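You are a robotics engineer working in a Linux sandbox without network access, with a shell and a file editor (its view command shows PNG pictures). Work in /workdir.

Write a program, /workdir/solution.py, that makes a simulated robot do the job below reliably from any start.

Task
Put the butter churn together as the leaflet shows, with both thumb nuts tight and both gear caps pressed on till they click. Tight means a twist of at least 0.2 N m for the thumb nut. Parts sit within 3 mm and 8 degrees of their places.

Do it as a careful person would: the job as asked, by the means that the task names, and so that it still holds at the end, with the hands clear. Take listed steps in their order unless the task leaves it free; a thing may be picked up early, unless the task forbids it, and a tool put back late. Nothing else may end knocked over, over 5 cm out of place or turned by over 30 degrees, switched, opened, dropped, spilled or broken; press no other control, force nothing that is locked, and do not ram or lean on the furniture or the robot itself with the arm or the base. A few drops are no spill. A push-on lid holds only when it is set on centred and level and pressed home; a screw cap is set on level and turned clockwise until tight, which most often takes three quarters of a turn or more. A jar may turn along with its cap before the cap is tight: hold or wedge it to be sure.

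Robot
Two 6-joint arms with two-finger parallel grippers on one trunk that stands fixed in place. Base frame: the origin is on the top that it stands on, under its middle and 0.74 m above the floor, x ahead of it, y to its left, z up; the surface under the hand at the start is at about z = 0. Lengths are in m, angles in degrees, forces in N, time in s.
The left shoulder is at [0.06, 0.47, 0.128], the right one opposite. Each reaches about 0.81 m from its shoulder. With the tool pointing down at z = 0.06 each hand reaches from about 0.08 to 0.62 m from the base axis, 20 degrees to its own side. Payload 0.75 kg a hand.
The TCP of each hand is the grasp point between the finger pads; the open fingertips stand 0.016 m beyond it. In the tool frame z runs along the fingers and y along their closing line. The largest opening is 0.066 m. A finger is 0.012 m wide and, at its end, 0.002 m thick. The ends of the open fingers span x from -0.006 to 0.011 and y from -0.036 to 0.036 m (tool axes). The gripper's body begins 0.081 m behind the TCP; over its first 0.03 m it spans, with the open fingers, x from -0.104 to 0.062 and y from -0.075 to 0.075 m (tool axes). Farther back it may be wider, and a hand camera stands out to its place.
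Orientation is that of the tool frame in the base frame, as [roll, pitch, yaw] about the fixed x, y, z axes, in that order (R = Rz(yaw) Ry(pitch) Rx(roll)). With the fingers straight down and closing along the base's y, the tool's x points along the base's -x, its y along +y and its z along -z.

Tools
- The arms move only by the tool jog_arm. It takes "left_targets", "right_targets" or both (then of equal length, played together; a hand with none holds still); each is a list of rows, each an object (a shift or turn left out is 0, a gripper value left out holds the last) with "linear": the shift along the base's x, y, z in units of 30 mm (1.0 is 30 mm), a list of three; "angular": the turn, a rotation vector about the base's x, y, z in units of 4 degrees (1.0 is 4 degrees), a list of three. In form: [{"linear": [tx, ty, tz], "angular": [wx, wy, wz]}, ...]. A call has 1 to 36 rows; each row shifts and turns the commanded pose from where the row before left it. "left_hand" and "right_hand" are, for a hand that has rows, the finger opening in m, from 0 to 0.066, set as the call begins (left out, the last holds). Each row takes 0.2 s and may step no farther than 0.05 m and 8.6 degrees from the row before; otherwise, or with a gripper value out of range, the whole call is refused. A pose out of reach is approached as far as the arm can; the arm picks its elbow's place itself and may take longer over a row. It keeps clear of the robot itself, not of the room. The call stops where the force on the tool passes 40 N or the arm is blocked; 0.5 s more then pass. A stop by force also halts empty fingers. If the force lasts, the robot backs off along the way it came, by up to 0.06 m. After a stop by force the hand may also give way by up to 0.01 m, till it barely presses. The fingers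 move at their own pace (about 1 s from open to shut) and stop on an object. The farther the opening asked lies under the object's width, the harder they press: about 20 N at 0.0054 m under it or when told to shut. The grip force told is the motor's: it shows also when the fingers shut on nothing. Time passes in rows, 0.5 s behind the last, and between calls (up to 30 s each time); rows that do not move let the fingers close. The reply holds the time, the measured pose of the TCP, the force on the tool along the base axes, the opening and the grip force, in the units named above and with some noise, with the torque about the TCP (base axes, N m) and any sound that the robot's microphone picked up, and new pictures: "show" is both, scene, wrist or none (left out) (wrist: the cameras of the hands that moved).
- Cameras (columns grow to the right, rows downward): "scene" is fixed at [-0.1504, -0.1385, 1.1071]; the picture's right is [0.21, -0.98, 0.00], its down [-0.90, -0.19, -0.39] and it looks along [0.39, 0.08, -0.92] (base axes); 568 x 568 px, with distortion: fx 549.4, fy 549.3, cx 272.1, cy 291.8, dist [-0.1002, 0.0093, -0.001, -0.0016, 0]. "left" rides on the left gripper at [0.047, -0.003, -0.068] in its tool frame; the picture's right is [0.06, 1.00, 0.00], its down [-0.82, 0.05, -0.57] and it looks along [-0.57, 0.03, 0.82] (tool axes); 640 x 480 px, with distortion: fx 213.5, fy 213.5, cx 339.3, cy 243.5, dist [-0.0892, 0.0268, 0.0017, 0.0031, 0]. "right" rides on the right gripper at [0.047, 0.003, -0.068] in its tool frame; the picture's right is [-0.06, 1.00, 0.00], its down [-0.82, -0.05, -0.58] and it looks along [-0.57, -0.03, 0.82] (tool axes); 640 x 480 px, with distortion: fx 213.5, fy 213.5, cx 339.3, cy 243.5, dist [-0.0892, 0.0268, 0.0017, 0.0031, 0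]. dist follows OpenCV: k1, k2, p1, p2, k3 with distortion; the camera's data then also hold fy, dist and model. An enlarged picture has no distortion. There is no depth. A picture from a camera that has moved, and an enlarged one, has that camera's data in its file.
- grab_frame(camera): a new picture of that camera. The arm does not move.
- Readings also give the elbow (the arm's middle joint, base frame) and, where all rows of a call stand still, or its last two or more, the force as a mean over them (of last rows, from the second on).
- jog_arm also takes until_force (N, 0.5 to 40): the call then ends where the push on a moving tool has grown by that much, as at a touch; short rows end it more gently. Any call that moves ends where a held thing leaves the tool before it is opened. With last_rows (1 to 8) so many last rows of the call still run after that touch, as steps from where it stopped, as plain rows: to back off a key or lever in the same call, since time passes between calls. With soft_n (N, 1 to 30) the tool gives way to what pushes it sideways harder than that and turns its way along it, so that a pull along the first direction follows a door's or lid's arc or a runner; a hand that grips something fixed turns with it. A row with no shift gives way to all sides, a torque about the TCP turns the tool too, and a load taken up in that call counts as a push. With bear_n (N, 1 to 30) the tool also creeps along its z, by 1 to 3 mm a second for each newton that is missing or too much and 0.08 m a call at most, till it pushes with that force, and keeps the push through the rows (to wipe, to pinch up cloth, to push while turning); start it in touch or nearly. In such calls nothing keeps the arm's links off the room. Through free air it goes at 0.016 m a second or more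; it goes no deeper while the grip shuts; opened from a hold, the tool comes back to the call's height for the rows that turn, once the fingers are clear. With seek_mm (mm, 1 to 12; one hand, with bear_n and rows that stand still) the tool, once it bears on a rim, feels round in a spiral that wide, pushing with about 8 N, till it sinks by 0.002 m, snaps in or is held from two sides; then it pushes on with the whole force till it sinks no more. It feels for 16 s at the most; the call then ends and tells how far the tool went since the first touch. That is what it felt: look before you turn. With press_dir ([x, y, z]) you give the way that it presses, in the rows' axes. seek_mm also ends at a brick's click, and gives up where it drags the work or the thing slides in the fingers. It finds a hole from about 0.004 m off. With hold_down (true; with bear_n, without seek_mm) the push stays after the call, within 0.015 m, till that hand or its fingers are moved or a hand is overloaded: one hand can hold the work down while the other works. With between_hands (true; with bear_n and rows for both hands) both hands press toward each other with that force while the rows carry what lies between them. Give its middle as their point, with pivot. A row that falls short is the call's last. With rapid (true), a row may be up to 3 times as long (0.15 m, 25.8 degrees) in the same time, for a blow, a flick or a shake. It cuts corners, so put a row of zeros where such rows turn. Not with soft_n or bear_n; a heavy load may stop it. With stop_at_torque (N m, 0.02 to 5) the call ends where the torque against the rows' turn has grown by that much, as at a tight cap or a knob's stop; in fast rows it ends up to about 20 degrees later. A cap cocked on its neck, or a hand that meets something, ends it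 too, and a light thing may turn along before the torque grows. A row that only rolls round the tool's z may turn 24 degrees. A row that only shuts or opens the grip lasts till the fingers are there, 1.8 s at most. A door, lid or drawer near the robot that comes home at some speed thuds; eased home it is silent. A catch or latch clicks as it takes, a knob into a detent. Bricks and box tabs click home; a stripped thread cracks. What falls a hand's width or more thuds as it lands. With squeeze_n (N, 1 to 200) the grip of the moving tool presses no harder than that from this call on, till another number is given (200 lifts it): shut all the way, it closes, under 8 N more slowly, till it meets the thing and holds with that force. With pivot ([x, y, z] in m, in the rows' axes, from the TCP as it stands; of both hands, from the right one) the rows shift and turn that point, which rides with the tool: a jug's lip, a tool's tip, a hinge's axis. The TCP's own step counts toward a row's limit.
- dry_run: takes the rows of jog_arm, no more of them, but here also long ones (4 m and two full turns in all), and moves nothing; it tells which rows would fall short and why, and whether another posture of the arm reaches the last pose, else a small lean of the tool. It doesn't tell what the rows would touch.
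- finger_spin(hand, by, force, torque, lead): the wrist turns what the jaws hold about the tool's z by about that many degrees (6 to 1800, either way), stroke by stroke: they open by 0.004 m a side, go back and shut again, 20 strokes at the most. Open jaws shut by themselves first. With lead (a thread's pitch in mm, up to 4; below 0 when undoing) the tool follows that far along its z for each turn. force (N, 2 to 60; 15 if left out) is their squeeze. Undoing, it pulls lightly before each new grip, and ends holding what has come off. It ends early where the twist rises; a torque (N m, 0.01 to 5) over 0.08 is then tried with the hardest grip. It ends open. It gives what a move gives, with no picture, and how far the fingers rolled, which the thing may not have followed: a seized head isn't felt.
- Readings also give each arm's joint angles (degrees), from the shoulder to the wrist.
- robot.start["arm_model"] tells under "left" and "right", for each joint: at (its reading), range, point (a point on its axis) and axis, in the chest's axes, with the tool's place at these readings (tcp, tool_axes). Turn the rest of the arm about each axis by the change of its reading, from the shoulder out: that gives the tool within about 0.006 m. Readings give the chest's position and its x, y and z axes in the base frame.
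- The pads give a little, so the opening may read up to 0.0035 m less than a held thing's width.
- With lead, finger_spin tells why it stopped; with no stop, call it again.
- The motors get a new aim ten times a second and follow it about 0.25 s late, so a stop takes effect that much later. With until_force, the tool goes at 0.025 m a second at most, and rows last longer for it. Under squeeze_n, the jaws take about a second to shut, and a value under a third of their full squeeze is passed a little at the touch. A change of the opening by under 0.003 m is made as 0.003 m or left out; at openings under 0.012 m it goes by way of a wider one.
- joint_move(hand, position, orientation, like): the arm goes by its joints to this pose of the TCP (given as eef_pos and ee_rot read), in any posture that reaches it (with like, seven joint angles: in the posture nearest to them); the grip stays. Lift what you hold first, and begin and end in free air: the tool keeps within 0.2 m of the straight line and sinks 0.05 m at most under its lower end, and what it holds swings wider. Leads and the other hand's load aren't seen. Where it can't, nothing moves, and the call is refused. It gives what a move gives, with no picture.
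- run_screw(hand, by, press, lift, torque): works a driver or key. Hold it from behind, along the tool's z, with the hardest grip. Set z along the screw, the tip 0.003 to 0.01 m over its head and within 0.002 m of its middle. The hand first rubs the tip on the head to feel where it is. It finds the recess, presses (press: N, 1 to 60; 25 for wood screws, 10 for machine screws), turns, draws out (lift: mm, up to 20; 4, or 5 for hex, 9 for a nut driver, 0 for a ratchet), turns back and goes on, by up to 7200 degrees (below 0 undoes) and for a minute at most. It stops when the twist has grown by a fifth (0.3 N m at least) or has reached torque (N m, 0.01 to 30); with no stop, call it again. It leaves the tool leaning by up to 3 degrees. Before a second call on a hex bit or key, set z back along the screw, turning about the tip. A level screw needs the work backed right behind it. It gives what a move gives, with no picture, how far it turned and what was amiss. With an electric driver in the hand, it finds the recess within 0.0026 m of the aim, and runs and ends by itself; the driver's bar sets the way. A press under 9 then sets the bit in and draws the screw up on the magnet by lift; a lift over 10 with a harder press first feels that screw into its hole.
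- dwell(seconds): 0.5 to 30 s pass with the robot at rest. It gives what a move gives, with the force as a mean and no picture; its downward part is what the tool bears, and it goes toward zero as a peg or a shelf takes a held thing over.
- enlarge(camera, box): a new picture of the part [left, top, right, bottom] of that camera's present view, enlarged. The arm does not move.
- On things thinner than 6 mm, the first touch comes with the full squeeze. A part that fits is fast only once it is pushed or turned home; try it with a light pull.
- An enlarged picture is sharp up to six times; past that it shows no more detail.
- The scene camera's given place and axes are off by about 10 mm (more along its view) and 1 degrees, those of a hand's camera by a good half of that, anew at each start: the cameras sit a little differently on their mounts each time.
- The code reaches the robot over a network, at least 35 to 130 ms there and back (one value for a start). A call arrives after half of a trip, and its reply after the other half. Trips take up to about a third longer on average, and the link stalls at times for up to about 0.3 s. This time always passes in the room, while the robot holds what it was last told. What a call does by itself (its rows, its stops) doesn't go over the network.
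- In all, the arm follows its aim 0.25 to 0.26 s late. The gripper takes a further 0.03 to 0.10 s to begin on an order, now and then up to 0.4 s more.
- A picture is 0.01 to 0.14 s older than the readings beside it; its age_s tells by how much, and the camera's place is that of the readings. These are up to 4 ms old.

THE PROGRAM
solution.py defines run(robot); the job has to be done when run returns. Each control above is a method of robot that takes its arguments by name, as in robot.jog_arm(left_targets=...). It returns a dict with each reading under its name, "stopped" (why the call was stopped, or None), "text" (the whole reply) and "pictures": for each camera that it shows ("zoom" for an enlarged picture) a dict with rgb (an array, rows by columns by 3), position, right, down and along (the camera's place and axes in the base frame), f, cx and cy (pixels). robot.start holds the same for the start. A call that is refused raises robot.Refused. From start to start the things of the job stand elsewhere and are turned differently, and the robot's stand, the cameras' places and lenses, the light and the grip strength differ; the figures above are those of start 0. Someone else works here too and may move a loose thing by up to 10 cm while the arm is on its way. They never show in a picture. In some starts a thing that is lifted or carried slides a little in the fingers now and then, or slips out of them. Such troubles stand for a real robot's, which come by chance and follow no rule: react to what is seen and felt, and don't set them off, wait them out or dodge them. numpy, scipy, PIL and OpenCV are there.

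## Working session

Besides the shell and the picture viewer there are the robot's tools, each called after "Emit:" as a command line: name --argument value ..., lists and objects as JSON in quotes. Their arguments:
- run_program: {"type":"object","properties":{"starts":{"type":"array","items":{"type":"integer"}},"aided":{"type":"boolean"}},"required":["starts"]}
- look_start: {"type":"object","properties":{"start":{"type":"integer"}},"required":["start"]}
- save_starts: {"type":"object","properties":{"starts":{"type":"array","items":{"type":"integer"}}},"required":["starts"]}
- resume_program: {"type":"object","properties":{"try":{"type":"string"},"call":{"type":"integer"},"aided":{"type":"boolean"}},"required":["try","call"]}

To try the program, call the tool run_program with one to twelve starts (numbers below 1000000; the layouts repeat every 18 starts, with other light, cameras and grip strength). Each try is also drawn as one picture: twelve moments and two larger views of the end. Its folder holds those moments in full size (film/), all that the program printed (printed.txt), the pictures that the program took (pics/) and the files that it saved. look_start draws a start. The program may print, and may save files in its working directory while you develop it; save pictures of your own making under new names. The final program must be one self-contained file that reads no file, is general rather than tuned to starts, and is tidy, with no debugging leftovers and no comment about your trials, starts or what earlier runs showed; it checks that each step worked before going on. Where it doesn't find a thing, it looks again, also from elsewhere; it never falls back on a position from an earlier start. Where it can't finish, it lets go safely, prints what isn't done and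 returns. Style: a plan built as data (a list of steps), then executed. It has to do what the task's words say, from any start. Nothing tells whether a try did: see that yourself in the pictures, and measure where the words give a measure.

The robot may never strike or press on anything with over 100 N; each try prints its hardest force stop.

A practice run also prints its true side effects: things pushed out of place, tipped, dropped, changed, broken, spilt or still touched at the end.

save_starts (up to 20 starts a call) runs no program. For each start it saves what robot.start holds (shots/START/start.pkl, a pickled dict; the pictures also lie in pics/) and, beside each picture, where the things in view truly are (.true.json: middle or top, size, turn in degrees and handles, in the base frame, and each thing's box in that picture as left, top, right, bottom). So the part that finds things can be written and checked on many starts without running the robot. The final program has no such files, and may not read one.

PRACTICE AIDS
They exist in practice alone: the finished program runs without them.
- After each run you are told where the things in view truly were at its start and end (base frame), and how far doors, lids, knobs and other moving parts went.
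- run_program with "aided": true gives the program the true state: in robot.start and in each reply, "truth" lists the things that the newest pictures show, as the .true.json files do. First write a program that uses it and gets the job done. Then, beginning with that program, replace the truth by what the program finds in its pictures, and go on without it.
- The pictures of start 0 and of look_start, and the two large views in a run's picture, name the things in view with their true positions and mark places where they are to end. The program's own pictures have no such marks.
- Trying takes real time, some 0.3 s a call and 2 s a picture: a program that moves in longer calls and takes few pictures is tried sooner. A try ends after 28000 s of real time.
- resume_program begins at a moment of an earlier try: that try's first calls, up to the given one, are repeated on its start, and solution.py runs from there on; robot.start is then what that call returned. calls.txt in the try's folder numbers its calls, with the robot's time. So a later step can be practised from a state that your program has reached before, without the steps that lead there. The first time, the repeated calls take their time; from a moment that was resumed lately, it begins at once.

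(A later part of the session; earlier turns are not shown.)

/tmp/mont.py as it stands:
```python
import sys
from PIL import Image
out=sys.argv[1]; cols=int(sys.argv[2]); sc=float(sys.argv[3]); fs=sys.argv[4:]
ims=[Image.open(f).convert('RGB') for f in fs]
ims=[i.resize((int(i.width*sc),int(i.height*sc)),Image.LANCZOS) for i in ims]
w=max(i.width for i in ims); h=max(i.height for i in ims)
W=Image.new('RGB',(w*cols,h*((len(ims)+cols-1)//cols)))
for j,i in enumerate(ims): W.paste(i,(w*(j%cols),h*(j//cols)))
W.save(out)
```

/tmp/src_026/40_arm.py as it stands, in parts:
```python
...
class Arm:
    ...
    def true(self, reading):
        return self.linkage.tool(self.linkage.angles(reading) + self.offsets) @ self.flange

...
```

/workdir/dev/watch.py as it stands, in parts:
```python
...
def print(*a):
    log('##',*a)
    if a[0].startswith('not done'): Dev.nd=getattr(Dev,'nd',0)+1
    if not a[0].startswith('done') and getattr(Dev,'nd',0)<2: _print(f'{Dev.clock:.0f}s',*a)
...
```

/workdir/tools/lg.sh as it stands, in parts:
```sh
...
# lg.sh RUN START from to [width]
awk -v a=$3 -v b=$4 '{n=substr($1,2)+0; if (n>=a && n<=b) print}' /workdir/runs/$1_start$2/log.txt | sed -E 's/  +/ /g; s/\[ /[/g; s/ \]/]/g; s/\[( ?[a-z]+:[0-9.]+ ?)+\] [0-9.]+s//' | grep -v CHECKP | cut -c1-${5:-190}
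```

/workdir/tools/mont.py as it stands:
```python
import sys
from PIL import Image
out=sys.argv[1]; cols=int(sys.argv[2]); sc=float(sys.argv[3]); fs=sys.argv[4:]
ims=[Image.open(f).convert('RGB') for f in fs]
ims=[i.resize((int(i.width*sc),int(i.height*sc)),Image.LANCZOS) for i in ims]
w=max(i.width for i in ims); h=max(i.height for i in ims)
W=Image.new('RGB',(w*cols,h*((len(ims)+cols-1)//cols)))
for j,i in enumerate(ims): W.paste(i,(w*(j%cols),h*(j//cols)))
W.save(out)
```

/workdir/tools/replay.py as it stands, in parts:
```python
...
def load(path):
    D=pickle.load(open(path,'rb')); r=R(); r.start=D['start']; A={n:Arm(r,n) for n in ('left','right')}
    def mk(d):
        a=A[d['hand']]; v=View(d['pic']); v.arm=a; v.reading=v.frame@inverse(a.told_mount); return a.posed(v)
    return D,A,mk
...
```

```bash
cd /workdir; for s in 1 2 3 4 7 14 15 16; do echo "== $s"; grep -E "stroke|STEP [68] " runs/026_start$s/log.txt | sed -E 's/  +/ /g; s/TRUE \[[^]]*\] foot//; s/F \[[^]]*\]//' | cut -c1-150; done
```

```text
== 1
[561 671s] STEP 6 tighten the left thumb nut
[589 715s] stroke 331 asked 0.15 stopped False spin 165  T [0.13, -0.02, 0.04] open 24.8 30.1  131 yaw 138 tilt 0
[603 737s] stroke 331 asked 0.15 stopped False spin 166  T [-0.04, -0.11, 0.05] open 24.9 29.9  130 yaw 170 tilt 0
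[613 755s] stroke 331 asked 0.15 stopped False spin 166  T [0.19, -0.04, 0.06] open 24.9 29.9  129 yaw -155 tilt 0
[627 776s] stroke 331 asked 0.15 stopped False spin 165  T [0.07, -0.07, 0.04] open 25.5 29.6  129 yaw -122 tilt 0
[641 800s] stroke 331 asked 0.15 stopped False spin 166  T [0.1, -0.05, 0.07] open 24.8 29.7  128 yaw -85 tilt 0
[652 820s] stroke 331 asked 0.15 stopped False spin 165  T [-0.07, -0.01, 0.06] open 24.9 30.3  127 yaw -49 tilt 0
[662 837s] stroke 331 asked 0.15 stopped True spin 79  T [-0.15, -0.02, -0.2] open 24.8 29.8  126 yaw 80 tilt 0
[675 852s] stroke 36 asked 0.28 stopped True spin -158  T [0.01, 0.02, 0.01] open 25.3 30.2  126 yaw 73 tilt 0
[681 858s] stroke 36 asked 0.28 stopped True spin -163  T [-0.05, 0.01, -0.18] open 24.8 29.9  126 yaw 72 tilt 0
[682 861s] stroke 24 asked None stopped False spin -139  T [0.02, -0.08, 0.11] open 25.0 30.4  126 yaw 67 tilt 0
[737 928s] STEP 8 tighten the right thumb nut
[758 956s] stroke 332 asked 0.15 stopped False spin 165  T [-0.02, 0.02, 0.06] open 25.9 29.6  131 yaw -132 tilt 0
[770 976s] stroke 330 asked 0.15 stopped False spin 165  T [0.11, 0.09, 0.04] open 25.7 30.2  130 yaw -103 tilt 0
[777 992s] stroke 331 asked 0.15 stopped False spin 165  T [0.05, -0.05, 0.07] open 24.9 29.8  129 yaw -75 tilt 0
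[786 1009s] stroke 331 asked 0.15 stopped False spin 165  T [0.09, -0.09, 0.07] open 24.8 30.7  128 yaw -43 tilt 0
[792 1024s] stroke 331 asked 0.15 stopped False spin 165  T [0.04, 0.03, 0.04] open 24.9 30.2  127 yaw -8 tilt 0
[801 1041s] stroke 331 asked 0.15 stopped False spin 166  T [0.01, 0.15, 0.07] open 24.8 30.0  127 yaw 29 tilt 0
[810 1057s] stroke 331 asked 0.15 stopped True spin 39  T [-0.19, -0.01, -0.18] open 24.8 29.8  126 yaw -168 tilt 0
[819 1073s] stroke 36 asked 0.28 stopped False spin -131  T [-0.03, 0.08, 0.23] open 24.3 29.8  126 yaw 176 tilt 0
[827 1080s] stroke 331 asked 0.15 stopped True spin -160  T [-0.06, -0.01, -0.39] open 25.0 30.2  126 yaw 173 tilt 0
[833 1087s] stroke 36 asked 0.28 stopped True spin -156  T [-0.16, 0.03, -0.13] open 24.8 30.1  126 yaw 173 tilt 0
[843 1097s] stroke 36 asked 0.27 stopped True spin -155  T [-0.18, -0.01, -0.08] open 24.8 30.2  126 yaw 173 tilt 0
[844 1101s] stroke 24 asked None stopped False spin -132  T [-0.07, 0.03, 0.08] open 25.2 29.6  126 yaw 170 tilt 0
== 2
[432 489s] STEP 6 tighten the left thumb nut
[459 531s] stroke 331 asked 0.15 stopped False spin 166  T [0.18, -0.04, 0.03] open 24.9 31.0  131 yaw 130 tilt 0
[471 551s] stroke 331 asked 0.15 stopped False spin 166  T [-0.02, 0.0, 0.04] open 24.9 30.9  130 yaw 162 tilt 0
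[479 567s] stroke 331 asked 0.15 stopped False spin 165  T [-0.03, -0.03, 0.03] open 24.9 31.4  129 yaw -163 tilt 0
[488 584s] stroke 332 asked 0.15 stopped False spin 166  T [0.05, 0.04, 0.03] open 24.9 30.7  128 yaw -127 tilt 0
[502 605s] stroke 331 asked 0.15 stopped False spin 166  T [0.17, -0.03, 0.09] open 24.9 31.0  128 yaw -90 tilt 0
[508 620s] stroke 332 asked 0.15 stopped False spin 165  T [0.08, -0.12, 0.03] open 24.9 30.6  127 yaw -53 tilt 0
[516 636s] stroke 332 asked 0.15 stopped True spin 111  T [-0.09, -0.05, -0.25] open 24.9 30.9  126 yaw 39 tilt 0
[528 654s] stroke 36 asked 0.28 stopped False spin -130  T [-0.22, -0.07, -0.17] open 22.3 31.2  126 yaw 31 tilt 0
[537 662s] stroke 331 asked 0.15 stopped True spin -163  T [0.0, -0.06, -0.26] open 24.9 30.8  126 yaw 24 tilt 0
[547 672s] stroke 36 asked 0.28 stopped True spin -159  T [0.03, -0.17, -0.08] open 24.9 31.1  126 yaw 24 tilt 0
[561 684s] stroke 36 asked 0.27 stopped True spin -159  T [-0.05, -0.09, -0.09] open 24.9 31.0  126 yaw 24 tilt 0
[562 687s] stroke 24 asked None stopped False spin -136  T [-0.06, -0.11, 0.11] open 24.9 30.8  126 yaw 23 tilt 0
[691 768s] STEP 8 tighten the right thumb nut
[712 799s] stroke 332 asked 0.15 stopped False spin 165  T [-0.09, -0.11, 0.05] open 25.8 31.2  131 yaw 150 tilt 0
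[718 814s] stroke 332 asked 0.15 stopped False spin 165  T [-0.05, -0.07, 0.1] open 24.9 31.3  130 yaw 177 tilt 0
[724 829s] stroke 332 asked 0.15 stopped False spin 165  T [-0.08, -0.11, 0.02] open 24.9 30.9  129 yaw -151 tilt 0
[730 844s] stroke 332 asked 0.15 stopped False spin 165  T [0.02, -0.14, 0.05] open 24.9 30.8  128 yaw -116 tilt 0
[739 861s] stroke 331 asked 0.15 stopped False spin 166  T [-0.06, -0.09, 0.08] open 24.9 31.0  127 yaw -81 tilt 0
[745 876s] stroke 331 asked 0.15 stopped False spin 165  T [-0.04, -0.11, 0.03] open 24.9 30.8  127 yaw -44 tilt 0
[757 894s] stroke 331 asked 0.15 stopped True spin 41  T [-0.08, 0.06, -0.23] open 24.9 31.4  126 yaw 118 tilt 0
[766 910s] stroke 36 asked 0.28 stopped False spin -130  T [-0.03, 0.1, 0.22] open 23.8 31.0  126 yaw 109 tilt 0
[776 919s] stroke 330 asked 0.15 stopped True spin -161  T [-0.04, 0.04, -0.24] open 24.9 30.9  126 yaw 104 tilt 0
[783 928s] stroke 36 asked 0.28 stopped True spin -156  T [-0.06, 0.08, -0.06] open 24.9 31.6  126 yaw 103 tilt 0
[789 935s] stroke 36 asked 0.27 stopped True spin -157  T [-0.04, 0.05, -0.13] open 24.9 31.1  126 yaw 103 tilt 0
[790 938s] stroke 24 asked None stopped False spin -134  T [-0.03, 0.02, 0.11] open 24.4 30.5  126 yaw 102 tilt 0
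== 3
[481 562s] STEP 6 tighten the left thumb nut
[508 610s] stroke 331 asked 0.15 stopped False spin 166  T [0.04, 0.05, 0.05] open 25.0 32.7  131 yaw 141 tilt 0
[514 626s] stroke 332 asked 0.15 stopped False spin 165  T [-0.03, 0.12, 0.09] open 24.8 33.1  130 yaw 174 tilt 0
[524 644s] stroke 331 asked 0.15 stopped False spin 166  T [0.06, -0.1, 0.0] open 25.3 33.0  129 yaw -156 tilt 0
[530 659s] stroke 331 asked 0.15 stopped False spin 165  T [0.08, -0.17, 0.07] open 25.8 32.6  128 yaw -126 tilt 0
[536 674s] stroke 332 asked 0.15 stopped False spin 165  T [0.0, 0.0, 0.07] open 25.8 33.3  127 yaw -97 tilt 0
[550 697s] stroke 331 asked 0.15 stopped False spin 165  T [0.14, -0.01, 0.02] open 25.7 33.0  126 yaw -67 tilt 0
[560 713s] stroke 331 asked 0.15 stopped True spin 27  T [-0.04, 0.03, -0.31] open 24.8 32.3  126 yaw 96 tilt 0
[566 723s] stroke 36 asked 0.28 stopped True spin -151  T [-0.08, 0.11, -0.11] open 24.8 32.8  126 yaw 96 tilt 0
[580 738s] stroke 36 asked 0.28 stopped True spin -151  T [-0.11, 0.07, -0.16] open 24.8 32.3  126 yaw 96 tilt 0
[581 741s] stroke 24 asked None stopped False spin -129  T [0.02, 0.07, 0.39] open 25.8 33.6  126 yaw 87 tilt 0
[644 821s] STEP 8 tighten the right thumb nut
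[662 848s] stroke 332 asked 0.15 stopped False spin 165  T [-0.02, -0.12, 0.06] open 24.8 33.2  131 yaw 31 tilt 0
[675 869s] stroke 331 asked 0.15 stopped False spin 165  T [0.01, 0.06, 0.06] open 24.8 33.1  131 yaw 66 tilt 0
[683 887s] stroke 332 asked 0.15 stopped False spin 165  T [-0.01, 0.14, 0.04] open 25.3 32.7  129 yaw 98 tilt 0
[691 906s] stroke 331 asked 0.15 stopped False spin 165  T [-0.11, 0.18, 0.06] open 25.7 32.8  128 yaw 129 tilt 0
[700 924s] stroke 331 asked 0.15 stopped False spin 166  T [0.12, 0.17, 0.02] open 25.8 33.3  127 yaw 158 tilt 0
[711 943s] stroke 331 asked 0.15 stopped False spin 165  T [0.01, 0.14, 0.1] open 25.7 32.5  127 yaw -173 tilt 0
[719 958s] stroke 331 asked 0.15 stopped True spin 38  T [-0.08, 0.04, -0.29] open 24.8 32.8  126 yaw -20 tilt 0
[729 973s] stroke 36 asked 0.28 stopped True spin -136  T [0.19, -0.09, -0.12] open 24.8 32.2  126 yaw -24 tilt 0
[735 979s] stroke 36 asked 0.28 stopped True spin -165  T [-0.03, -0.03, -0.12] open 25.2 33.5  126 yaw -26 tilt 0
[736 982s] stroke 24 asked None stopped False spin -142  T [0.06, -0.11, 0.13] open 24.7 32.9  126 yaw -32 tilt 0
== 4
[554 615s] STEP 6 tighten the left thumb nut
[572 640s] stroke 332 asked 0.15 stopped False spin 166  T [-0.09, -0.16, 0.07] open 24.9 21.8  131 yaw 33 tilt 0
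[584 660s] stroke 330 asked 0.15 stopped False spin 166  T [-0.02, -0.12, 0.09] open 25.1 21.9  130 yaw 66 tilt 0
[598 681s] stroke 332 asked 0.15 stopped False spin 165  T [-0.08, 0.04, 0.06] open 25.1 22.2  131 yaw 103 tilt 1
[609 700s] stroke 331 asked 0.15 stopped False spin 166  T [-0.05, -0.01, 0.07] open 25.1 22.2  128 yaw 139 tilt 0
[621 720s] stroke 331 asked 0.15 stopped False spin 166  T [-0.11, 0.06, -0.01] open 25.3 21.7  127 yaw 173 tilt 0
[629 736s] stroke 331 asked 0.15 stopped False spin 165  T [-0.02, -0.01, 0.05] open 25.6 22.0  127 yaw -154 tilt 0
[643 756s] stroke 331 asked 0.15 stopped True spin 58  T [-0.05, 0.0, -0.12] open 25.1 21.7  126 yaw -1 tilt 0
[657 774s] stroke 36 asked 0.28 stopped True spin -151  T [-0.03, 0.04, -0.04] open 25.1 21.8  126 yaw -6 tilt 0
[669 787s] stroke 36 asked 0.28 stopped True spin -151  T [-0.13, 0.04, -0.07] open 25.1 22.2  126 yaw -7 tilt 0
[670 790s] stroke 24 asked None stopped False spin -128  T [0.0, -0.06, 0.12] open 25.1 21.3  126 yaw -8 tilt 0
[751 872s] STEP 8 tighten the right thumb nut
[775 905s] stroke 332 asked 0.15 stopped False spin 165  T [-0.16, -0.08, 0.06] open 26.0 21.7  131 yaw 77 tilt 0
[781 920s] stroke 331 asked 0.15 stopped False spin 165  T [-0.08, -0.18, 0.02] open 26.0 22.3  130 yaw 106 tilt 0
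[787 935s] stroke 332 asked 0.15 stopped False spin 165  T [-0.1, -0.14, 0.06] open 25.1 21.4  129 yaw 131 tilt 0
[793 950s] stroke 332 asked 0.15 stopped False spin 165  T [-0.04, -0.1, 0.06] open 25.1 22.3  128 yaw 162 tilt 0
[799 965s] stroke 332 asked 0.15 stopped False spin 165  T [-0.02, -0.08, 0.05] open 25.1 21.9  127 yaw -162 tilt 0
[805 980s] stroke 332 asked 0.15 stopped False spin 165  T [0.01, -0.08, 0.04] open 25.1 21.9  126 yaw -126 tilt 0
[818 999s] stroke 330 asked 0.15 stopped True spin 26  T [-0.05, 0.02, -0.15] open 24.9 22.5  126 yaw 51 tilt 0
[825 1012s] stroke 36 asked 0.28 stopped True spin -141  T [-0.06, 0.0, -0.1] open 25.1 21.7  126 yaw 41 tilt 0
[831 1022s] stroke 36 asked 0.28 stopped True spin -140  T [-0.04, -0.04, -0.11] open 25.1 22.1  126 yaw 40 tilt 0
[832 1025s] stroke 24 asked None stopped False spin -117  T [-0.04, -0.02, 0.08] open 25.1 21.6  126 yaw 39 tilt 0
== 7
[585 733s] STEP 6 tighten the left thumb nut
[616 768s] stroke 331 asked 0.15 stopped False spin 166  T [-0.02, -0.01, 0.07] open 25.8 33.1  131 yaw 117 tilt 0
[625 785s] stroke 332 asked 0.15 stopped False spin 166  T [0.06, -0.16, 0.08] open 24.8 32.8  130 yaw 144 tilt 0
[631 800s] stroke 331 asked 0.15 stopped False spin 165  T [0.09, -0.16, 0.08] open 24.8 33.2  129 yaw 177 tilt 0
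[637 816s] stroke 331 asked 0.15 stopped False spin 165  T [0.01, -0.22, 0.05] open 24.8 32.7  128 yaw -148 tilt 0
[651 837s] stroke 331 asked 0.15 stopped False spin 165  T [0.0, -0.11, 0.07] open 24.8 33.0  127 yaw -110 tilt 0
[660 854s] stroke 331 asked 0.15 stopped False spin 166  T [-0.02, 0.05, 0.06] open 24.8 33.5  127 yaw -75 tilt 0
[669 869s] stroke 331 asked 0.15 stopped True spin 58  T [-0.03, 0.04, -0.24] open 24.8 32.8  126 yaw 71 tilt 0
[678 882s] stroke 36 asked 0.28 stopped True spin -153  T [-0.05, 0.08, -0.01] open 24.8 32.8  126 yaw 67 tilt 0
[684 889s] stroke 36 asked 0.28 stopped True spin -153  T [-0.14, 0.01, -0.12] open 24.8 32.8  126 yaw 66 tilt 0
[685 892s] stroke 24 asked None stopped False spin -130  T [-0.02, -0.03, 0.37] open 25.8 32.6  126 yaw 56 tilt 0
[762 969s] STEP 8 tighten the right thumb nut
[781 995s] stroke 332 asked 0.15 stopped False spin 165  T [-0.1, -0.18, 0.03] open 24.8 32.9  131 yaw 164 tilt 0
[791 1013s] stroke 330 asked 0.15 stopped False spin 165  T [0.11, -0.1, 0.04] open 24.8 33.4  130 yaw -160 tilt 0
[797 1028s] stroke 332 asked 0.15 stopped False spin 165  T [0.05, -0.02, 0.07] open 24.8 33.0  129 yaw -125 tilt 0
[806 1046s] stroke 331 asked 0.15 stopped False spin 165  T [0.06, 0.01, 0.01] open 24.8 32.8  128 yaw -89 tilt 0
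[812 1060s] stroke 332 asked 0.15 stopped False spin 165  T [0.1, -0.03, 0.04] open 24.8 32.3  128 yaw -53 tilt 0
[818 1076s] stroke 332 asked 0.15 stopped False spin 165  T [0.12, -0.02, 0.05] open 24.8 33.0  127 yaw -17 tilt 0
[830 1094s] stroke 331 asked 0.15 stopped True spin 71  T [-0.14, -0.04, -0.17] open 24.6 33.1  126 yaw 115 tilt 0
[839 1110s] stroke 36 asked 0.28 stopped False spin -131  T [-0.05, -0.08, 0.3] open 24.8 33.1  126 yaw 103 tilt 0
[845 1116s] stroke 332 asked 0.15 stopped True spin -164  T [-0.13, 0.01, -0.4] open 25.1 33.0  126 yaw 94 tilt 0
[852 1123s] stroke 36 asked 0.28 stopped True spin -159  T [0.03, -0.05, -0.16] open 24.8 34.2  126 yaw 94 tilt 0
[859 1130s] stroke 36 asked 0.27 stopped True spin -159  T [-0.06, -0.08, -0.07] open 24.8 33.1  126 yaw 94 tilt 0
[860 1134s] stroke 24 asked None stopped False spin -136  T [-0.06, 0.02, 0.13] open 25.3 33.1  126 yaw 90 tilt 0
== 14
[462 510s] STEP 6 tighten the left thumb nut
[482 539s] stroke 332 asked 0.15 stopped False spin 165  T [0.0, -0.19, 0.05] open 24.8 33.2  132 yaw -45 tilt 0
[490 556s] stroke 332 asked 0.15 stopped False spin 166  T [0.02, -0.19, 0.05] open 24.8 32.9  130 yaw -10 tilt 0
[496 572s] stroke 332 asked 0.15 stopped False spin 165  T [0.04, -0.13, 0.05] open 24.8 33.1  130 yaw 27 tilt 0
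[505 590s] stroke 331 asked 0.15 stopped False spin 166  T [-0.02, -0.13, 0.08] open 24.8 32.9  129 yaw 61 tilt 0
[514 608s] stroke 331 asked 0.15 stopped False spin 166  T [0.07, 0.02, 0.07] open 24.8 32.8  128 yaw 98 tilt 0
[524 627s] stroke 332 asked 0.15 stopped False spin 166  T [-0.01, -0.17, 0.06] open 24.8 33.1  127 yaw 134 tilt 0
[529 635s] STEP 6 tighten the left thumb nut
[556 676s] stroke 331 asked 0.15 stopped True spin 24  T [-0.21, 0.03, -0.23] open 24.8 32.5  126 yaw 165 tilt 0
[562 687s] stroke 36 asked 0.28 stopped True spin -147  T [-0.03, -0.09, -0.09] open 24.8 32.9  126 yaw 158 tilt 0
[568 697s] stroke 36 asked 0.28 stopped True spin -146  T [-0.09, -0.06, -0.08] open 24.8 33.0  126 yaw 157 tilt 0
[569 700s] stroke 24 asked None stopped False spin -123  T [-0.1, 0.04, 0.12] open 25.2 33.6  126 yaw 151 tilt 0
[633 776s] STEP 8 tighten the right thumb nut
[650 802s] stroke 332 asked 0.15 stopped False spin 166  T [-0.04, -0.13, 0.02] open 24.8 33.3  131 yaw -70 tilt 0
[656 818s] stroke 331 asked 0.15 stopped False spin 165  T [-0.06, -0.14, 0.02] open 24.8 33.0  130 yaw -34 tilt 0
[665 836s] stroke 331 asked 0.15 stopped False spin 165  T [-0.02, -0.19, 0.09] open 24.8 32.9  129 yaw 2 tilt 0
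[674 854s] stroke 331 asked 0.15 stopped False spin 166  T [-0.04, -0.24, 0.04] open 24.8 32.6  128 yaw 37 tilt 0
[680 869s] stroke 332 asked 0.15 stopped False spin 165  T [-0.05, -0.09, 0.06] open 24.8 33.2  127 yaw 74 tilt 0
[686 885s] stroke 331 asked 0.15 stopped False spin 165  T [0.03, -0.15, 0.05] open 24.8 32.7  127 yaw 110 tilt 0
[697 903s] stroke 331 asked 0.15 stopped True spin 63  T [-0.14, 0.13, -0.19] open 24.8 32.7  126 yaw -110 tilt 0
[707 920s] stroke 36 asked 0.28 stopped True spin -133  T [-0.05, 0.01, -0.08] open 24.8 33.1  126 yaw -126 tilt 0
[715 934s] stroke 36 asked 0.28 stopped False spin -131  T [-0.05, 0.06, 0.26] open 23.8 32.8  126 yaw -130 tilt 0
[724 942s] stroke 330 asked 0.15 stopped True spin -162  T [-0.02, -0.04, -0.17] open 24.8 33.5  126 yaw -134 tilt 0
[730 948s] stroke 36 asked 0.27 stopped True spin -161  T [0.01, -0.02, -0.11] open 24.8 32.8  126 yaw -134 tilt 0
[731 952s] stroke 24 asked None stopped False spin -138  T [-0.01, -0.14, 0.08] open 24.5 32.8  126 yaw -136 tilt 0
== 15
[549 703s] STEP 6 tighten the left thumb nut
[578 753s] stroke 331 asked 0.15 stopped False spin 165  T [-0.03, 0.06, 0.08] open 25.2 32.7  132 yaw 171 tilt 0
[587 770s] stroke 331 asked 0.15 stopped False spin 166  T [0.0, -0.05, 0.07] open 24.7 32.7  131 yaw -160 tilt 0
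[594 786s] stroke 332 asked 0.15 stopped False spin 165  T [0.05, -0.13, 0.04] open 24.7 32.9  130 yaw -123 tilt 0
[600 800s] stroke 332 asked 0.15 stopped False spin 165  T [-0.15, 0.02, 0.08] open 24.7 33.1  129 yaw -88 tilt 0
[607 817s] stroke 331 asked 0.15 stopped False spin 165  T [-0.04, 0.0, 0.04] open 25.0 32.6  128 yaw -51 tilt 0
[616 834s] stroke 331 asked 0.15 stopped False spin 166  T [-0.19, -0.01, 0.09] open 24.7 33.0  127 yaw -17 tilt 0
[630 858s] stroke 331 asked 0.15 stopped False spin 166  T [-0.02, -0.02, 0.11] open 25.0 32.9  126 yaw 21 tilt 0
[644 874s] stroke 331 asked 0.15 stopped True spin -114  T [-0.18, -0.09, -0.21] open 24.7 32.6  126 yaw -24 tilt 0
[651 886s] stroke 36 asked 0.28 stopped True spin -138  T [0.02, 0.1, -0.12] open 24.7 32.8  126 yaw -33 tilt 0
[660 899s] stroke 36 asked 0.28 stopped True spin -133  T [-0.02, 0.09, 0.02] open 25.0 33.2  126 yaw -37 tilt 0
[661 902s] stroke 24 asked None stopped False spin -110  T [-0.19, -0.06, 0.11] open 24.7 32.7  126 yaw -41 tilt 0
[720 972s] STEP 8 tighten the right thumb nut
[752 1008s] stroke 331 asked 0.15 stopped False spin 165  T [-0.07, -0.09, 0.03] open 24.7 33.4  131 yaw 108 tilt 0
[761 1026s] stroke 331 asked 0.15 stopped False spin 166  T [0.07, 0.16, 0.07] open 24.7 33.2  130 yaw 140 tilt 0
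[767 1042s] stroke 331 asked 0.15 stopped False spin 165  T [0.1, 0.05, 0.03] open 24.7 32.6  129 yaw 177 tilt 0
[777 1060s] stroke 332 asked 0.15 stopped False spin 166  T [0.01, 0.14, 0.05] open 24.7 32.6  128 yaw -147 tilt 0
[786 1077s] stroke 331 asked 0.15 stopped False spin 166  T [0.0, 0.17, 0.08] open 24.7 33.3  127 yaw -110 tilt 0
[792 1093s] stroke 332 asked 0.15 stopped False spin 165  T [0.08, 0.11, 0.06] open 24.7 33.5  127 yaw -76 tilt 0
[801 1108s] stroke 331 asked 0.15 stopped True spin 58  T [0.05, -0.03, -0.21] open 24.7 33.6  126 yaw 70 tilt 0
[807 1119s] stroke 36 asked 0.28 stopped True spin -148  T [0.15, -0.01, -0.07] open 24.7 32.8  126 yaw 63 tilt 0
[813 1128s] stroke 36 asked 0.28 stopped True spin -147  T [-0.02, 0.03, -0.14] open 24.7 33.1  126 yaw 61 tilt 0
[814 1131s] stroke 24 asked None stopped False spin -124  T [-0.02, 0.0, 0.08] open 25.2 33.5  126 yaw 53 tilt 0
== 16
[492 581s] STEP 6 tighten the left thumb nut
[518 625s] stroke 332 asked 0.15 stopped False spin 166  T [-0.1, -0.1, 0.06] open 25.0 27.2  131 yaw -50 tilt 0
[532 646s] stroke 331 asked 0.15 stopped False spin 165  T [0.04, -0.03, 0.06] open 25.0 27.1  130 yaw -13 tilt 0
[538 661s] stroke 332 asked 0.15 stopped False spin 165  T [0.03, 0.03, 0.06] open 25.0 26.7  129 yaw 23 tilt 0
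[551 681s] stroke 331 asked 0.15 stopped False spin 165  T [-0.14, 0.06, 0.05] open 25.0 27.1  129 yaw 58 tilt 0
[565 702s] stroke 331 asked 0.15 stopped False spin 166  T [-0.18, -0.02, 0.09] open 25.0 26.8  128 yaw 95 tilt 0
[573 719s] stroke 332 asked 0.15 stopped False spin 165  T [-0.03, 0.01, 0.04] open 25.0 27.0  127 yaw 131 tilt 0
[582 735s] stroke 331 asked 0.15 stopped True spin 128  T [0.02, -0.07, -0.21] open 25.0 26.4  126 yaw -155 tilt 0
[596 752s] stroke 36 asked 0.28 stopped True spin -152  T [0.03, 0.07, -0.02] open 25.0 27.1  126 yaw -160 tilt 0
[608 768s] stroke 36 asked 0.28 stopped False spin -130  T [-0.06, 0.01, 0.11] open 23.8 26.5  126 yaw -161 tilt 0
[622 780s] stroke 331 asked 0.15 stopped True spin -151  T [-0.04, 0.02, -0.26] open 25.0 27.0  126 yaw -165 tilt 0
[628 788s] stroke 36 asked 0.27 stopped True spin -146  T [0.04, 0.04, -0.05] open 25.0 27.0  126 yaw -165 tilt 0
[629 791s] stroke 24 asked None stopped False spin -123  T [0.01, 0.02, 0.09] open 24.6 27.1  126 yaw -166 tilt 0
[974 955s] STEP 8 tighten the right thumb nut
[1000 986s] stroke 331 asked 0.15 stopped False spin 165  T [-0.05, 0.08, 0.03] open 26.1 27.5  132 yaw 118 tilt 0
[1010 1004s] stroke 330 asked 0.15 stopped False spin 165  T [-0.02, 0.12, 0.06] open 25.0 26.7  131 yaw 141 tilt 0
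[1020 1022s] stroke 331 asked 0.15 stopped False spin 165  T [0.03, 0.09, 0.07] open 25.0 27.0  130 yaw 172 tilt 0
[1027 1038s] stroke 332 asked 0.15 stopped False spin 165  T [-0.01, 0.14, 0.07] open 25.0 26.8  129 yaw -153 tilt 0
[1035 1055s] stroke 331 asked 0.15 stopped False spin 166  T [0.06, 0.1, 0.08] open 25.0 27.1  128 yaw -117 tilt 0
[1043 1071s] stroke 331 asked 0.15 stopped False spin 165  T [0.04, 0.17, 0.05] open 25.0 27.1  127 yaw -81 tilt 0
[1052 1088s] stroke 331 asked 0.15 stopped False spin 165  T [0.03, 0.06, 0.05] open 25.0 27.2  126 yaw -45 tilt 0
[1060 1100s] stroke 331 asked 0.15 stopped True spin -57  T [-0.04, -0.03, -0.19] open 25.0 27.0  126 yaw -145 tilt 0
[1070 1114s] stroke 36 asked 0.28 stopped True spin -151  T [-0.1, 0.02, -0.09] open 25.0 26.8  126 yaw -156 tilt 0
[1076 1121s] stroke 36 asked 0.28 stopped True spin -151  T [-0.07, 0.02, -0.06] open 25.0 26.9  126 yaw -156 tilt 0
[1077 1124s] stroke 24 asked None stopped False spin -128  T [-0.14, -0.04, 0.1] open 25.0 26.9  126 yaw -158 tilt 0
```

```bash
cd /workdir; ls runs/026_start4 | head -40; cat dev/harness.py; cat dev/full.py dev/short.py dev/parts.py; cat tools/build.py
```

```text
calls.txt
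chart1.png
dbg
film
film.png
log.txt
pics
printed.txt
solution.py
state_0.pkl
state_1.pkl
state_10.pkl
state_11.pkl
state_12.pkl
state_13.pkl
state_14.pkl
state_15.pkl
state_2.pkl
state_3.pkl
state_4.pkl
state_5.pkl
state_6.pkl
state_7.pkl
state_8.pkl
state_9.pkl
survey1.pkl
import pickle, os, sys, time
np.set_printoptions(precision=2,suppress=True,linewidth=200)
START=int(os.getcwd().split('start')[-1].split('_')[0]) if 'start' in os.getcwd() else -1
DEG=np.array([1,1,1,57.3,57.3,57.3])
class Dev: calls=0; clock=0; n=0; truth={}; shots=[]; base=0
_log=open('log.txt','w',buffering=1) if START>=0 else sys.stdout
_print=print
def log(*a): _print(f'[{Dev.calls} {Dev.clock:.0f}s]',*a,file=_log)
class Proxy:
    def __init__(s,robot): s.r=robot; s.start=robot.start; s.Refused=robot.Refused; s.seen(robot.start)
    def seen(s,r):
        if 'clock' in r: Dev.clock=r['clock']
        if 'left_grip_force' in r: Dev.last=r
        if r.get('truth'): Dev.truth=r['truth']
    def __getattr__(s,name):
        def call(**k):
            Dev.calls+=1; r=getattr(s.r,name)(**k); s.seen(r)
            extra=[l for l in r['text'].split('\n') if not l.startswith(('clock','left_','right_','chest','truth')) and 'allow a turn' not in l and 'stops so far' not in l and l]
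            if 'torque grew' not in (r['stopped'] or '') and (r['stopped'] or (extra and name not in ('enlarge','grab_frame','dry_run'))): log('  >>',name,r['stopped'],' | '.join(extra)[:200])
            return r
        return call
def draw(view,items,screens=(),k=1):
    im=np.ascontiguousarray(view.image.rgb[...,::-1]).copy()
    for j,(shape,place) in enumerate(items):
        t=Trace(view,shape,place,screens,limit=400)
        for p,c in zip(t.pixels,t.contour): cv2.circle(im,tuple((p*16).astype(int).tolist()),14,[(0,255,0),(255,0,255),(255,255,0)][j%3] if c else (0,255,255),-1,cv2.LINE_AA,4)
    return im
def snap(tag,view,items=(),screens=()):
    if START<0: return
    os.makedirs('dbg',exist_ok=True); Dev.n+=1; im=draw(view,items,screens); name=f'{Dev.n:03d}_{Dev.calls}_{tag}'.replace(' ','-')
    cv2.putText(im,name,(3,18),0,0.6,(0,0,0),3); cv2.putText(im,name,(3,18),0,0.6,(255,255,255),1); cv2.imwrite(f'dbg/{name}.jpg',im)
    pic=dict(png=cv2.imencode('.png',view.image.rgb)[1],f=view.focal[0],fy=view.focal[1],cx=view.centre[0],cy=view.centre[1],dist=view.distortion)
    arm=getattr(view,'arm',None)
    pickle.dump(dict(tag=tag,pic=pic,frame=view.frame,tool=getattr(view,'tool',None),opening=arm.opening if arm else None,places=[p for _,p in items]),open(f'dbg/{name}.pkl','wb'))
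def scene_snap(robot,tag,point,radius=60):
    v=View(robot.start['pictures']['scene']) if 'scene' in robot.start.get('pictures',{}) else View(robot.grab_frame(camera='scene')['pictures']['scene'])
    c=v.project(point); h=max(radius*v.scale(point),45); c=np.clip(c,h,567-h)
    snap(tag,View(robot.enlarge(camera='scene',box=np.r_[c-h,c+h].astype(int).tolist())['pictures']['zoom']))
SEATS=[s.seat for s in PLAN]; FULL=list(PLAN)
KINDS={k.name:k for k in list(globals().values()) if isinstance(k,Kind)}
class Packer(pickle.Pickler):
    def persistent_id(s,o):
        if isinstance(o,Kind): return 'K'+o.name
        if isinstance(o,Proxy): return 'R'
        if isinstance(o,Seat): return 'S%d'%SEATS.index(o)
        if isinstance(o,type) and o.__name__ in globals() and globals()[o.__name__] is o and o.__module__==Thing.__module__: return 'C'+o.__name__
def checkpoint(scene,tag):
    Packer(open(f'state_{tag}.pkl','wb')).dump((scene,Dev.calls)); log('CHECKPOINT',tag,'call',Dev.calls)
def restore(robot,path):
    class U(pickle.Unpickler):
        def persistent_load(s,k): return robot if k=='R' else KINDS[k[1:]] if k[0]=='K' else SEATS[int(k[1:])] if k[0]=='S' else globals()[k[1:]]
    scene,Dev.calls=U(open(path,"rb")).load()
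    return scene
NAMES={'dasher shaft':SHAFT,'churn paddle':PADDLE,'paddle spacer':SPACER,'churn lid':LID,'thumb nut':NUT,'shaft bushing':BUSHING,'crank wheel':WHEEL,'small gear':GEAR,'gear cap':CAP}
def true_place(t): return shift(*(1e3*np.array(t['centre'][:2])),1e3*t['foot_top_z'][0])@turn(Z,t['yaw'])
_run=run
def run(robot):
    import traceback
    try: _run(Proxy(robot))
    except Exception as e: log(traceback.format_exc()); _print('CRASH',repr(e))
    _print('end',Dev.clock,'s',Dev.calls,'calls')
SETBACKS_FOR_A_STEP, SETBACKS_IN_ALL = 3, 6

# shortened plans by start
def shorten(steps):
    PLAN[:]=[FULL[i] for i in steps]
_survey=survey
def survey(scene,wanted):
    _survey(scene,[seat.kind for seat in set(SEATS)-set(scene.seated)])

A=[0,4,9,10,11,12,13,14,15]; B=[4,5,6,7,8]
shorten({12:A,0:[0,4,5,6]+A[2:],8:A,15:A,4:B,7:B,3:B,5:B,1:[0,1,2,4,9,10],2:[0,1,4,9,10,12,13],14:[0,4,9,10,11],16:[0,1,2,3,4]}[START])
import sys,glob
parts=[open(f).read() for f in sorted(glob.glob('/workdir/src/*.py'))]
for f in sys.argv[1:]: parts.append('\n\n'+open(f).read())
open('/workdir/solution.py','w').write(''.join(parts))
compile(''.join(parts),'solution.py','exec'); print('built',sum(p.count('\n') for p in parts),'lines')
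```

```bash
cd /workdir; ls shots | tr '\n' ' '; ls shots/0 shots/0/pics pics start0/pics; find . -iname "*leaf*" | head; ls runs | tr '\n' ' ' | cut -c1-1500; ls /tmp/*.png /tmp/*.jpg 2>/dev/null | head -80 | tr '\n' ' '
```

```text
0 1 10 11 12 13 14 15 16 17 2 3 4 5 6 7 8 9 pics:

shots/0:
pics
start.pkl

shots/0/pics:
000_left.json
000_left.png
000_left.true.json
000_right.json
000_right.png
000_right.true.json
000_scene.json
000_scene.png
000_scene.true.json

start0/pics:
000_left.json
000_left.png
000_right.json
000_right.png
000_scene.json
000_scene.png
002_start0 003_start0 004_start0 004_start1 004_start2 005_start0 005_start3 006_start0 007_start2 008_start0 008_start12 008_start8 009_start0 009_start1 009_start10 009_start12 009_start14 009_start2 009_start3 009_start4 009_start7 010_start12 010_start5 011_start12 011_start5 012_start12 013_start12 014_start12 015_start12 016_start12 017_start12 018_start12 019_start0 019_start1 019_start12 019_start14 019_start2 019_start3 019_start4 019_start7 020_start0 020_start1 020_start12 020_start14 020_start2 020_start4 021_start12 021_start4 022_start0 022_start12 022_start4 023_start12 024_start0 024_start1 024_start12 024_start14 024_start15 024_start16 024_start2 024_start3 024_start4 024_start5 024_start7 024_start8 025_start0 025_start1 025_start12 025_start14 025_start15 025_start16 025_start2 025_start4 025_start7 025_start8 026_start1 026_start14 026_start15 026_start16 026_start2 026_start3 026_start4 026_start7 
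/tmp/m.jpg /tmp/m.png /tmp/m0.png /tmp/m1.png /tmp/m2.png /tmp/p.png 
```

```bash
cd /workdir; ls runs/002_start0 runs/002_start0/pics runs/003_start0/pics runs/004_start1/pics | head -60; python3 - <<'E'
import json
print(json.dumps(json.load(open('shots/0/pics/000_scene.true.json')))[:2500])
E
```

```text
runs/002_start0:
calls.txt
film
film.png
pics
printed.txt
solution.py

runs/002_start0/pics:
000_left.json
000_left.png
000_right.json
000_right.png
000_scene.json
000_scene.png
001_left.json
001_left.png
001_right.json
001_right.png
001_scene.json
001_scene.png
002_zoom.json
002_zoom.png
003_zoom.json
003_zoom.png
004_zoom.json
004_zoom.png
005_zoom.json
005_zoom.png
006_zoom.json
006_zoom.png
007_zoom.json
007_zoom.png
008_zoom.json
008_zoom.png
009_zoom.json
009_zoom.png
010_zoom.json
010_zoom.png

runs/003_start0/pics:
000_left.json
000_left.png
000_right.json
000_right.png
000_scene.json
000_scene.png
002_left.json
002_left.png
003_zoom.json
003_zoom.png
004_zoom.json
004_zoom.png
008_left.json
008_left.png
011_left.json
011_left.png
013_left.json
013_left.png
014_right.json
{"time_s": 0.0, "things": [{"name": "churn stand", "centre": [0.27, 0.002, 0.072], "size": [0.2, 0.14, 0.144], "yaw": -81.0, "tilt": 0, "foot_top_z": [0.0, 0.144], "box": [199, 250, 296, 331]}, {"name": "dasher shaft", "centre": [0.363, 0.37, 0.081], "size": [0.021, 0.021, 0.13], "yaw": -90.0, "tilt": 0, "foot_top_z": [0.016, 0.146], "box": [84, 196, 105, 227]}, {"name": "churn paddle", "centre": [0.228, 0.348, 0.023], "size": [0.092, 0.092, 0.022], "yaw": -90.0, "tilt": 0, "foot_top_z": [0.012, 0.034], "box": [70, 260, 112, 301]}, {"name": "churn paddle", "centre": [0.243, 0.194, 0.023], "size": [0.092, 0.092, 0.022], "yaw": -140.0, "tilt": 0, "foot_top_z": [0.012, 0.034], "box": [138, 269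, 180, 308]}, {"name": "paddle spacer", "centre": [0.148, 0.175, 0.007], "size": [0.024, 0.023, 0.014], "yaw": 23.0, "tilt": 0, "foot_top_z": [0.0, 0.014], "box": [150, 326, 162, 340]}, {"name": "churn lid", "centre": [0.373, -0.265, 0.031], "size": [0.183, 0.126, 0.038], "yaw": -90.0, "tilt": 0, "foot_top_z": [0.012, 0.05], "box": [356, 249, 418, 302]}, {"name": "shaft bushing", "centre": [0.149, 0.253, 0.008], "size": [0.025, 0.025, 0.016], "yaw": -172.0, "tilt": 0, "foot_top_z": [0.0, 0.016], "box": [115, 318, 128, 331]}, {"name": "small gear", "centre": [0.287, -0.478, 0.006], "size": [0.034, 0.034, 0.012], "yaw": -156.0, "tilt": 0, "foot_top_z": [0.0, 0.012], "box": [458, 328, 476, 344]}, {"name": "crank wheel", "centre": [0.126, -0.208, 0.029], "size": [0.084, 0.084, 0.046], "yaw": 130.0, "tilt": 9, "foot_top_z": [-0.003, 0.061], "box": [312, 359, 353, 401]}, {"name": "gear cap", "centre": [0.405, 0.142, 0.007], "size": [0.017, 0.017, 0.014], "yaw": -63.0, "tilt": 0, "foot_top_z": [0.0, 0.014], "box": [199, 228, 207, 237]}, {"name": "thumb nut", "centre": [0.107, -0.344, 0.007], "size": [0.027, 0.026, 0.014], "yaw": 23.0, "tilt": 0, "foot_top_z": [0.0, 0.014], "box": [388, 398, 403, 412]}, {"name": "gear cap", "centre": [0.395, 0.432, 0.007], "size": [0.017, 0.017, 0.014], "yaw": 152.0, "tilt": 0, "foot_top_z": [0.0, 0.014], "box": [79, 208, 88, 217]}, {"name": "thumb nut", "centre": [0.232, -0.181, 0.019], "size": [0.027, 0.026, 0.014], "yaw": -153.0, "tilt": 0, "foot_top_z": [0.012, 0.026], "box": [322, 323, 335, 336]}, {"name": "dasher board", "centre": [0.288, 0.285, 0.018], "size": [0.26, 0.24, 0.036], "yaw": -90.0, "tilt": 0, "foot_top_z": [0.0, 0.036], "box": [55, 208, 197, 326]}, {"name": "churn leaflet", "centre": [0.558, 0.012, 0.133], "size": [0.42, 0.19
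```

```bash
cd /workdir; python3 tools/mont.py /tmp/m.png 3 0.6 runs/002_start0/pics/00[2-9]_zoom.png runs/002_start0/pics/010_zoom.png
```

```text
(no output)
```

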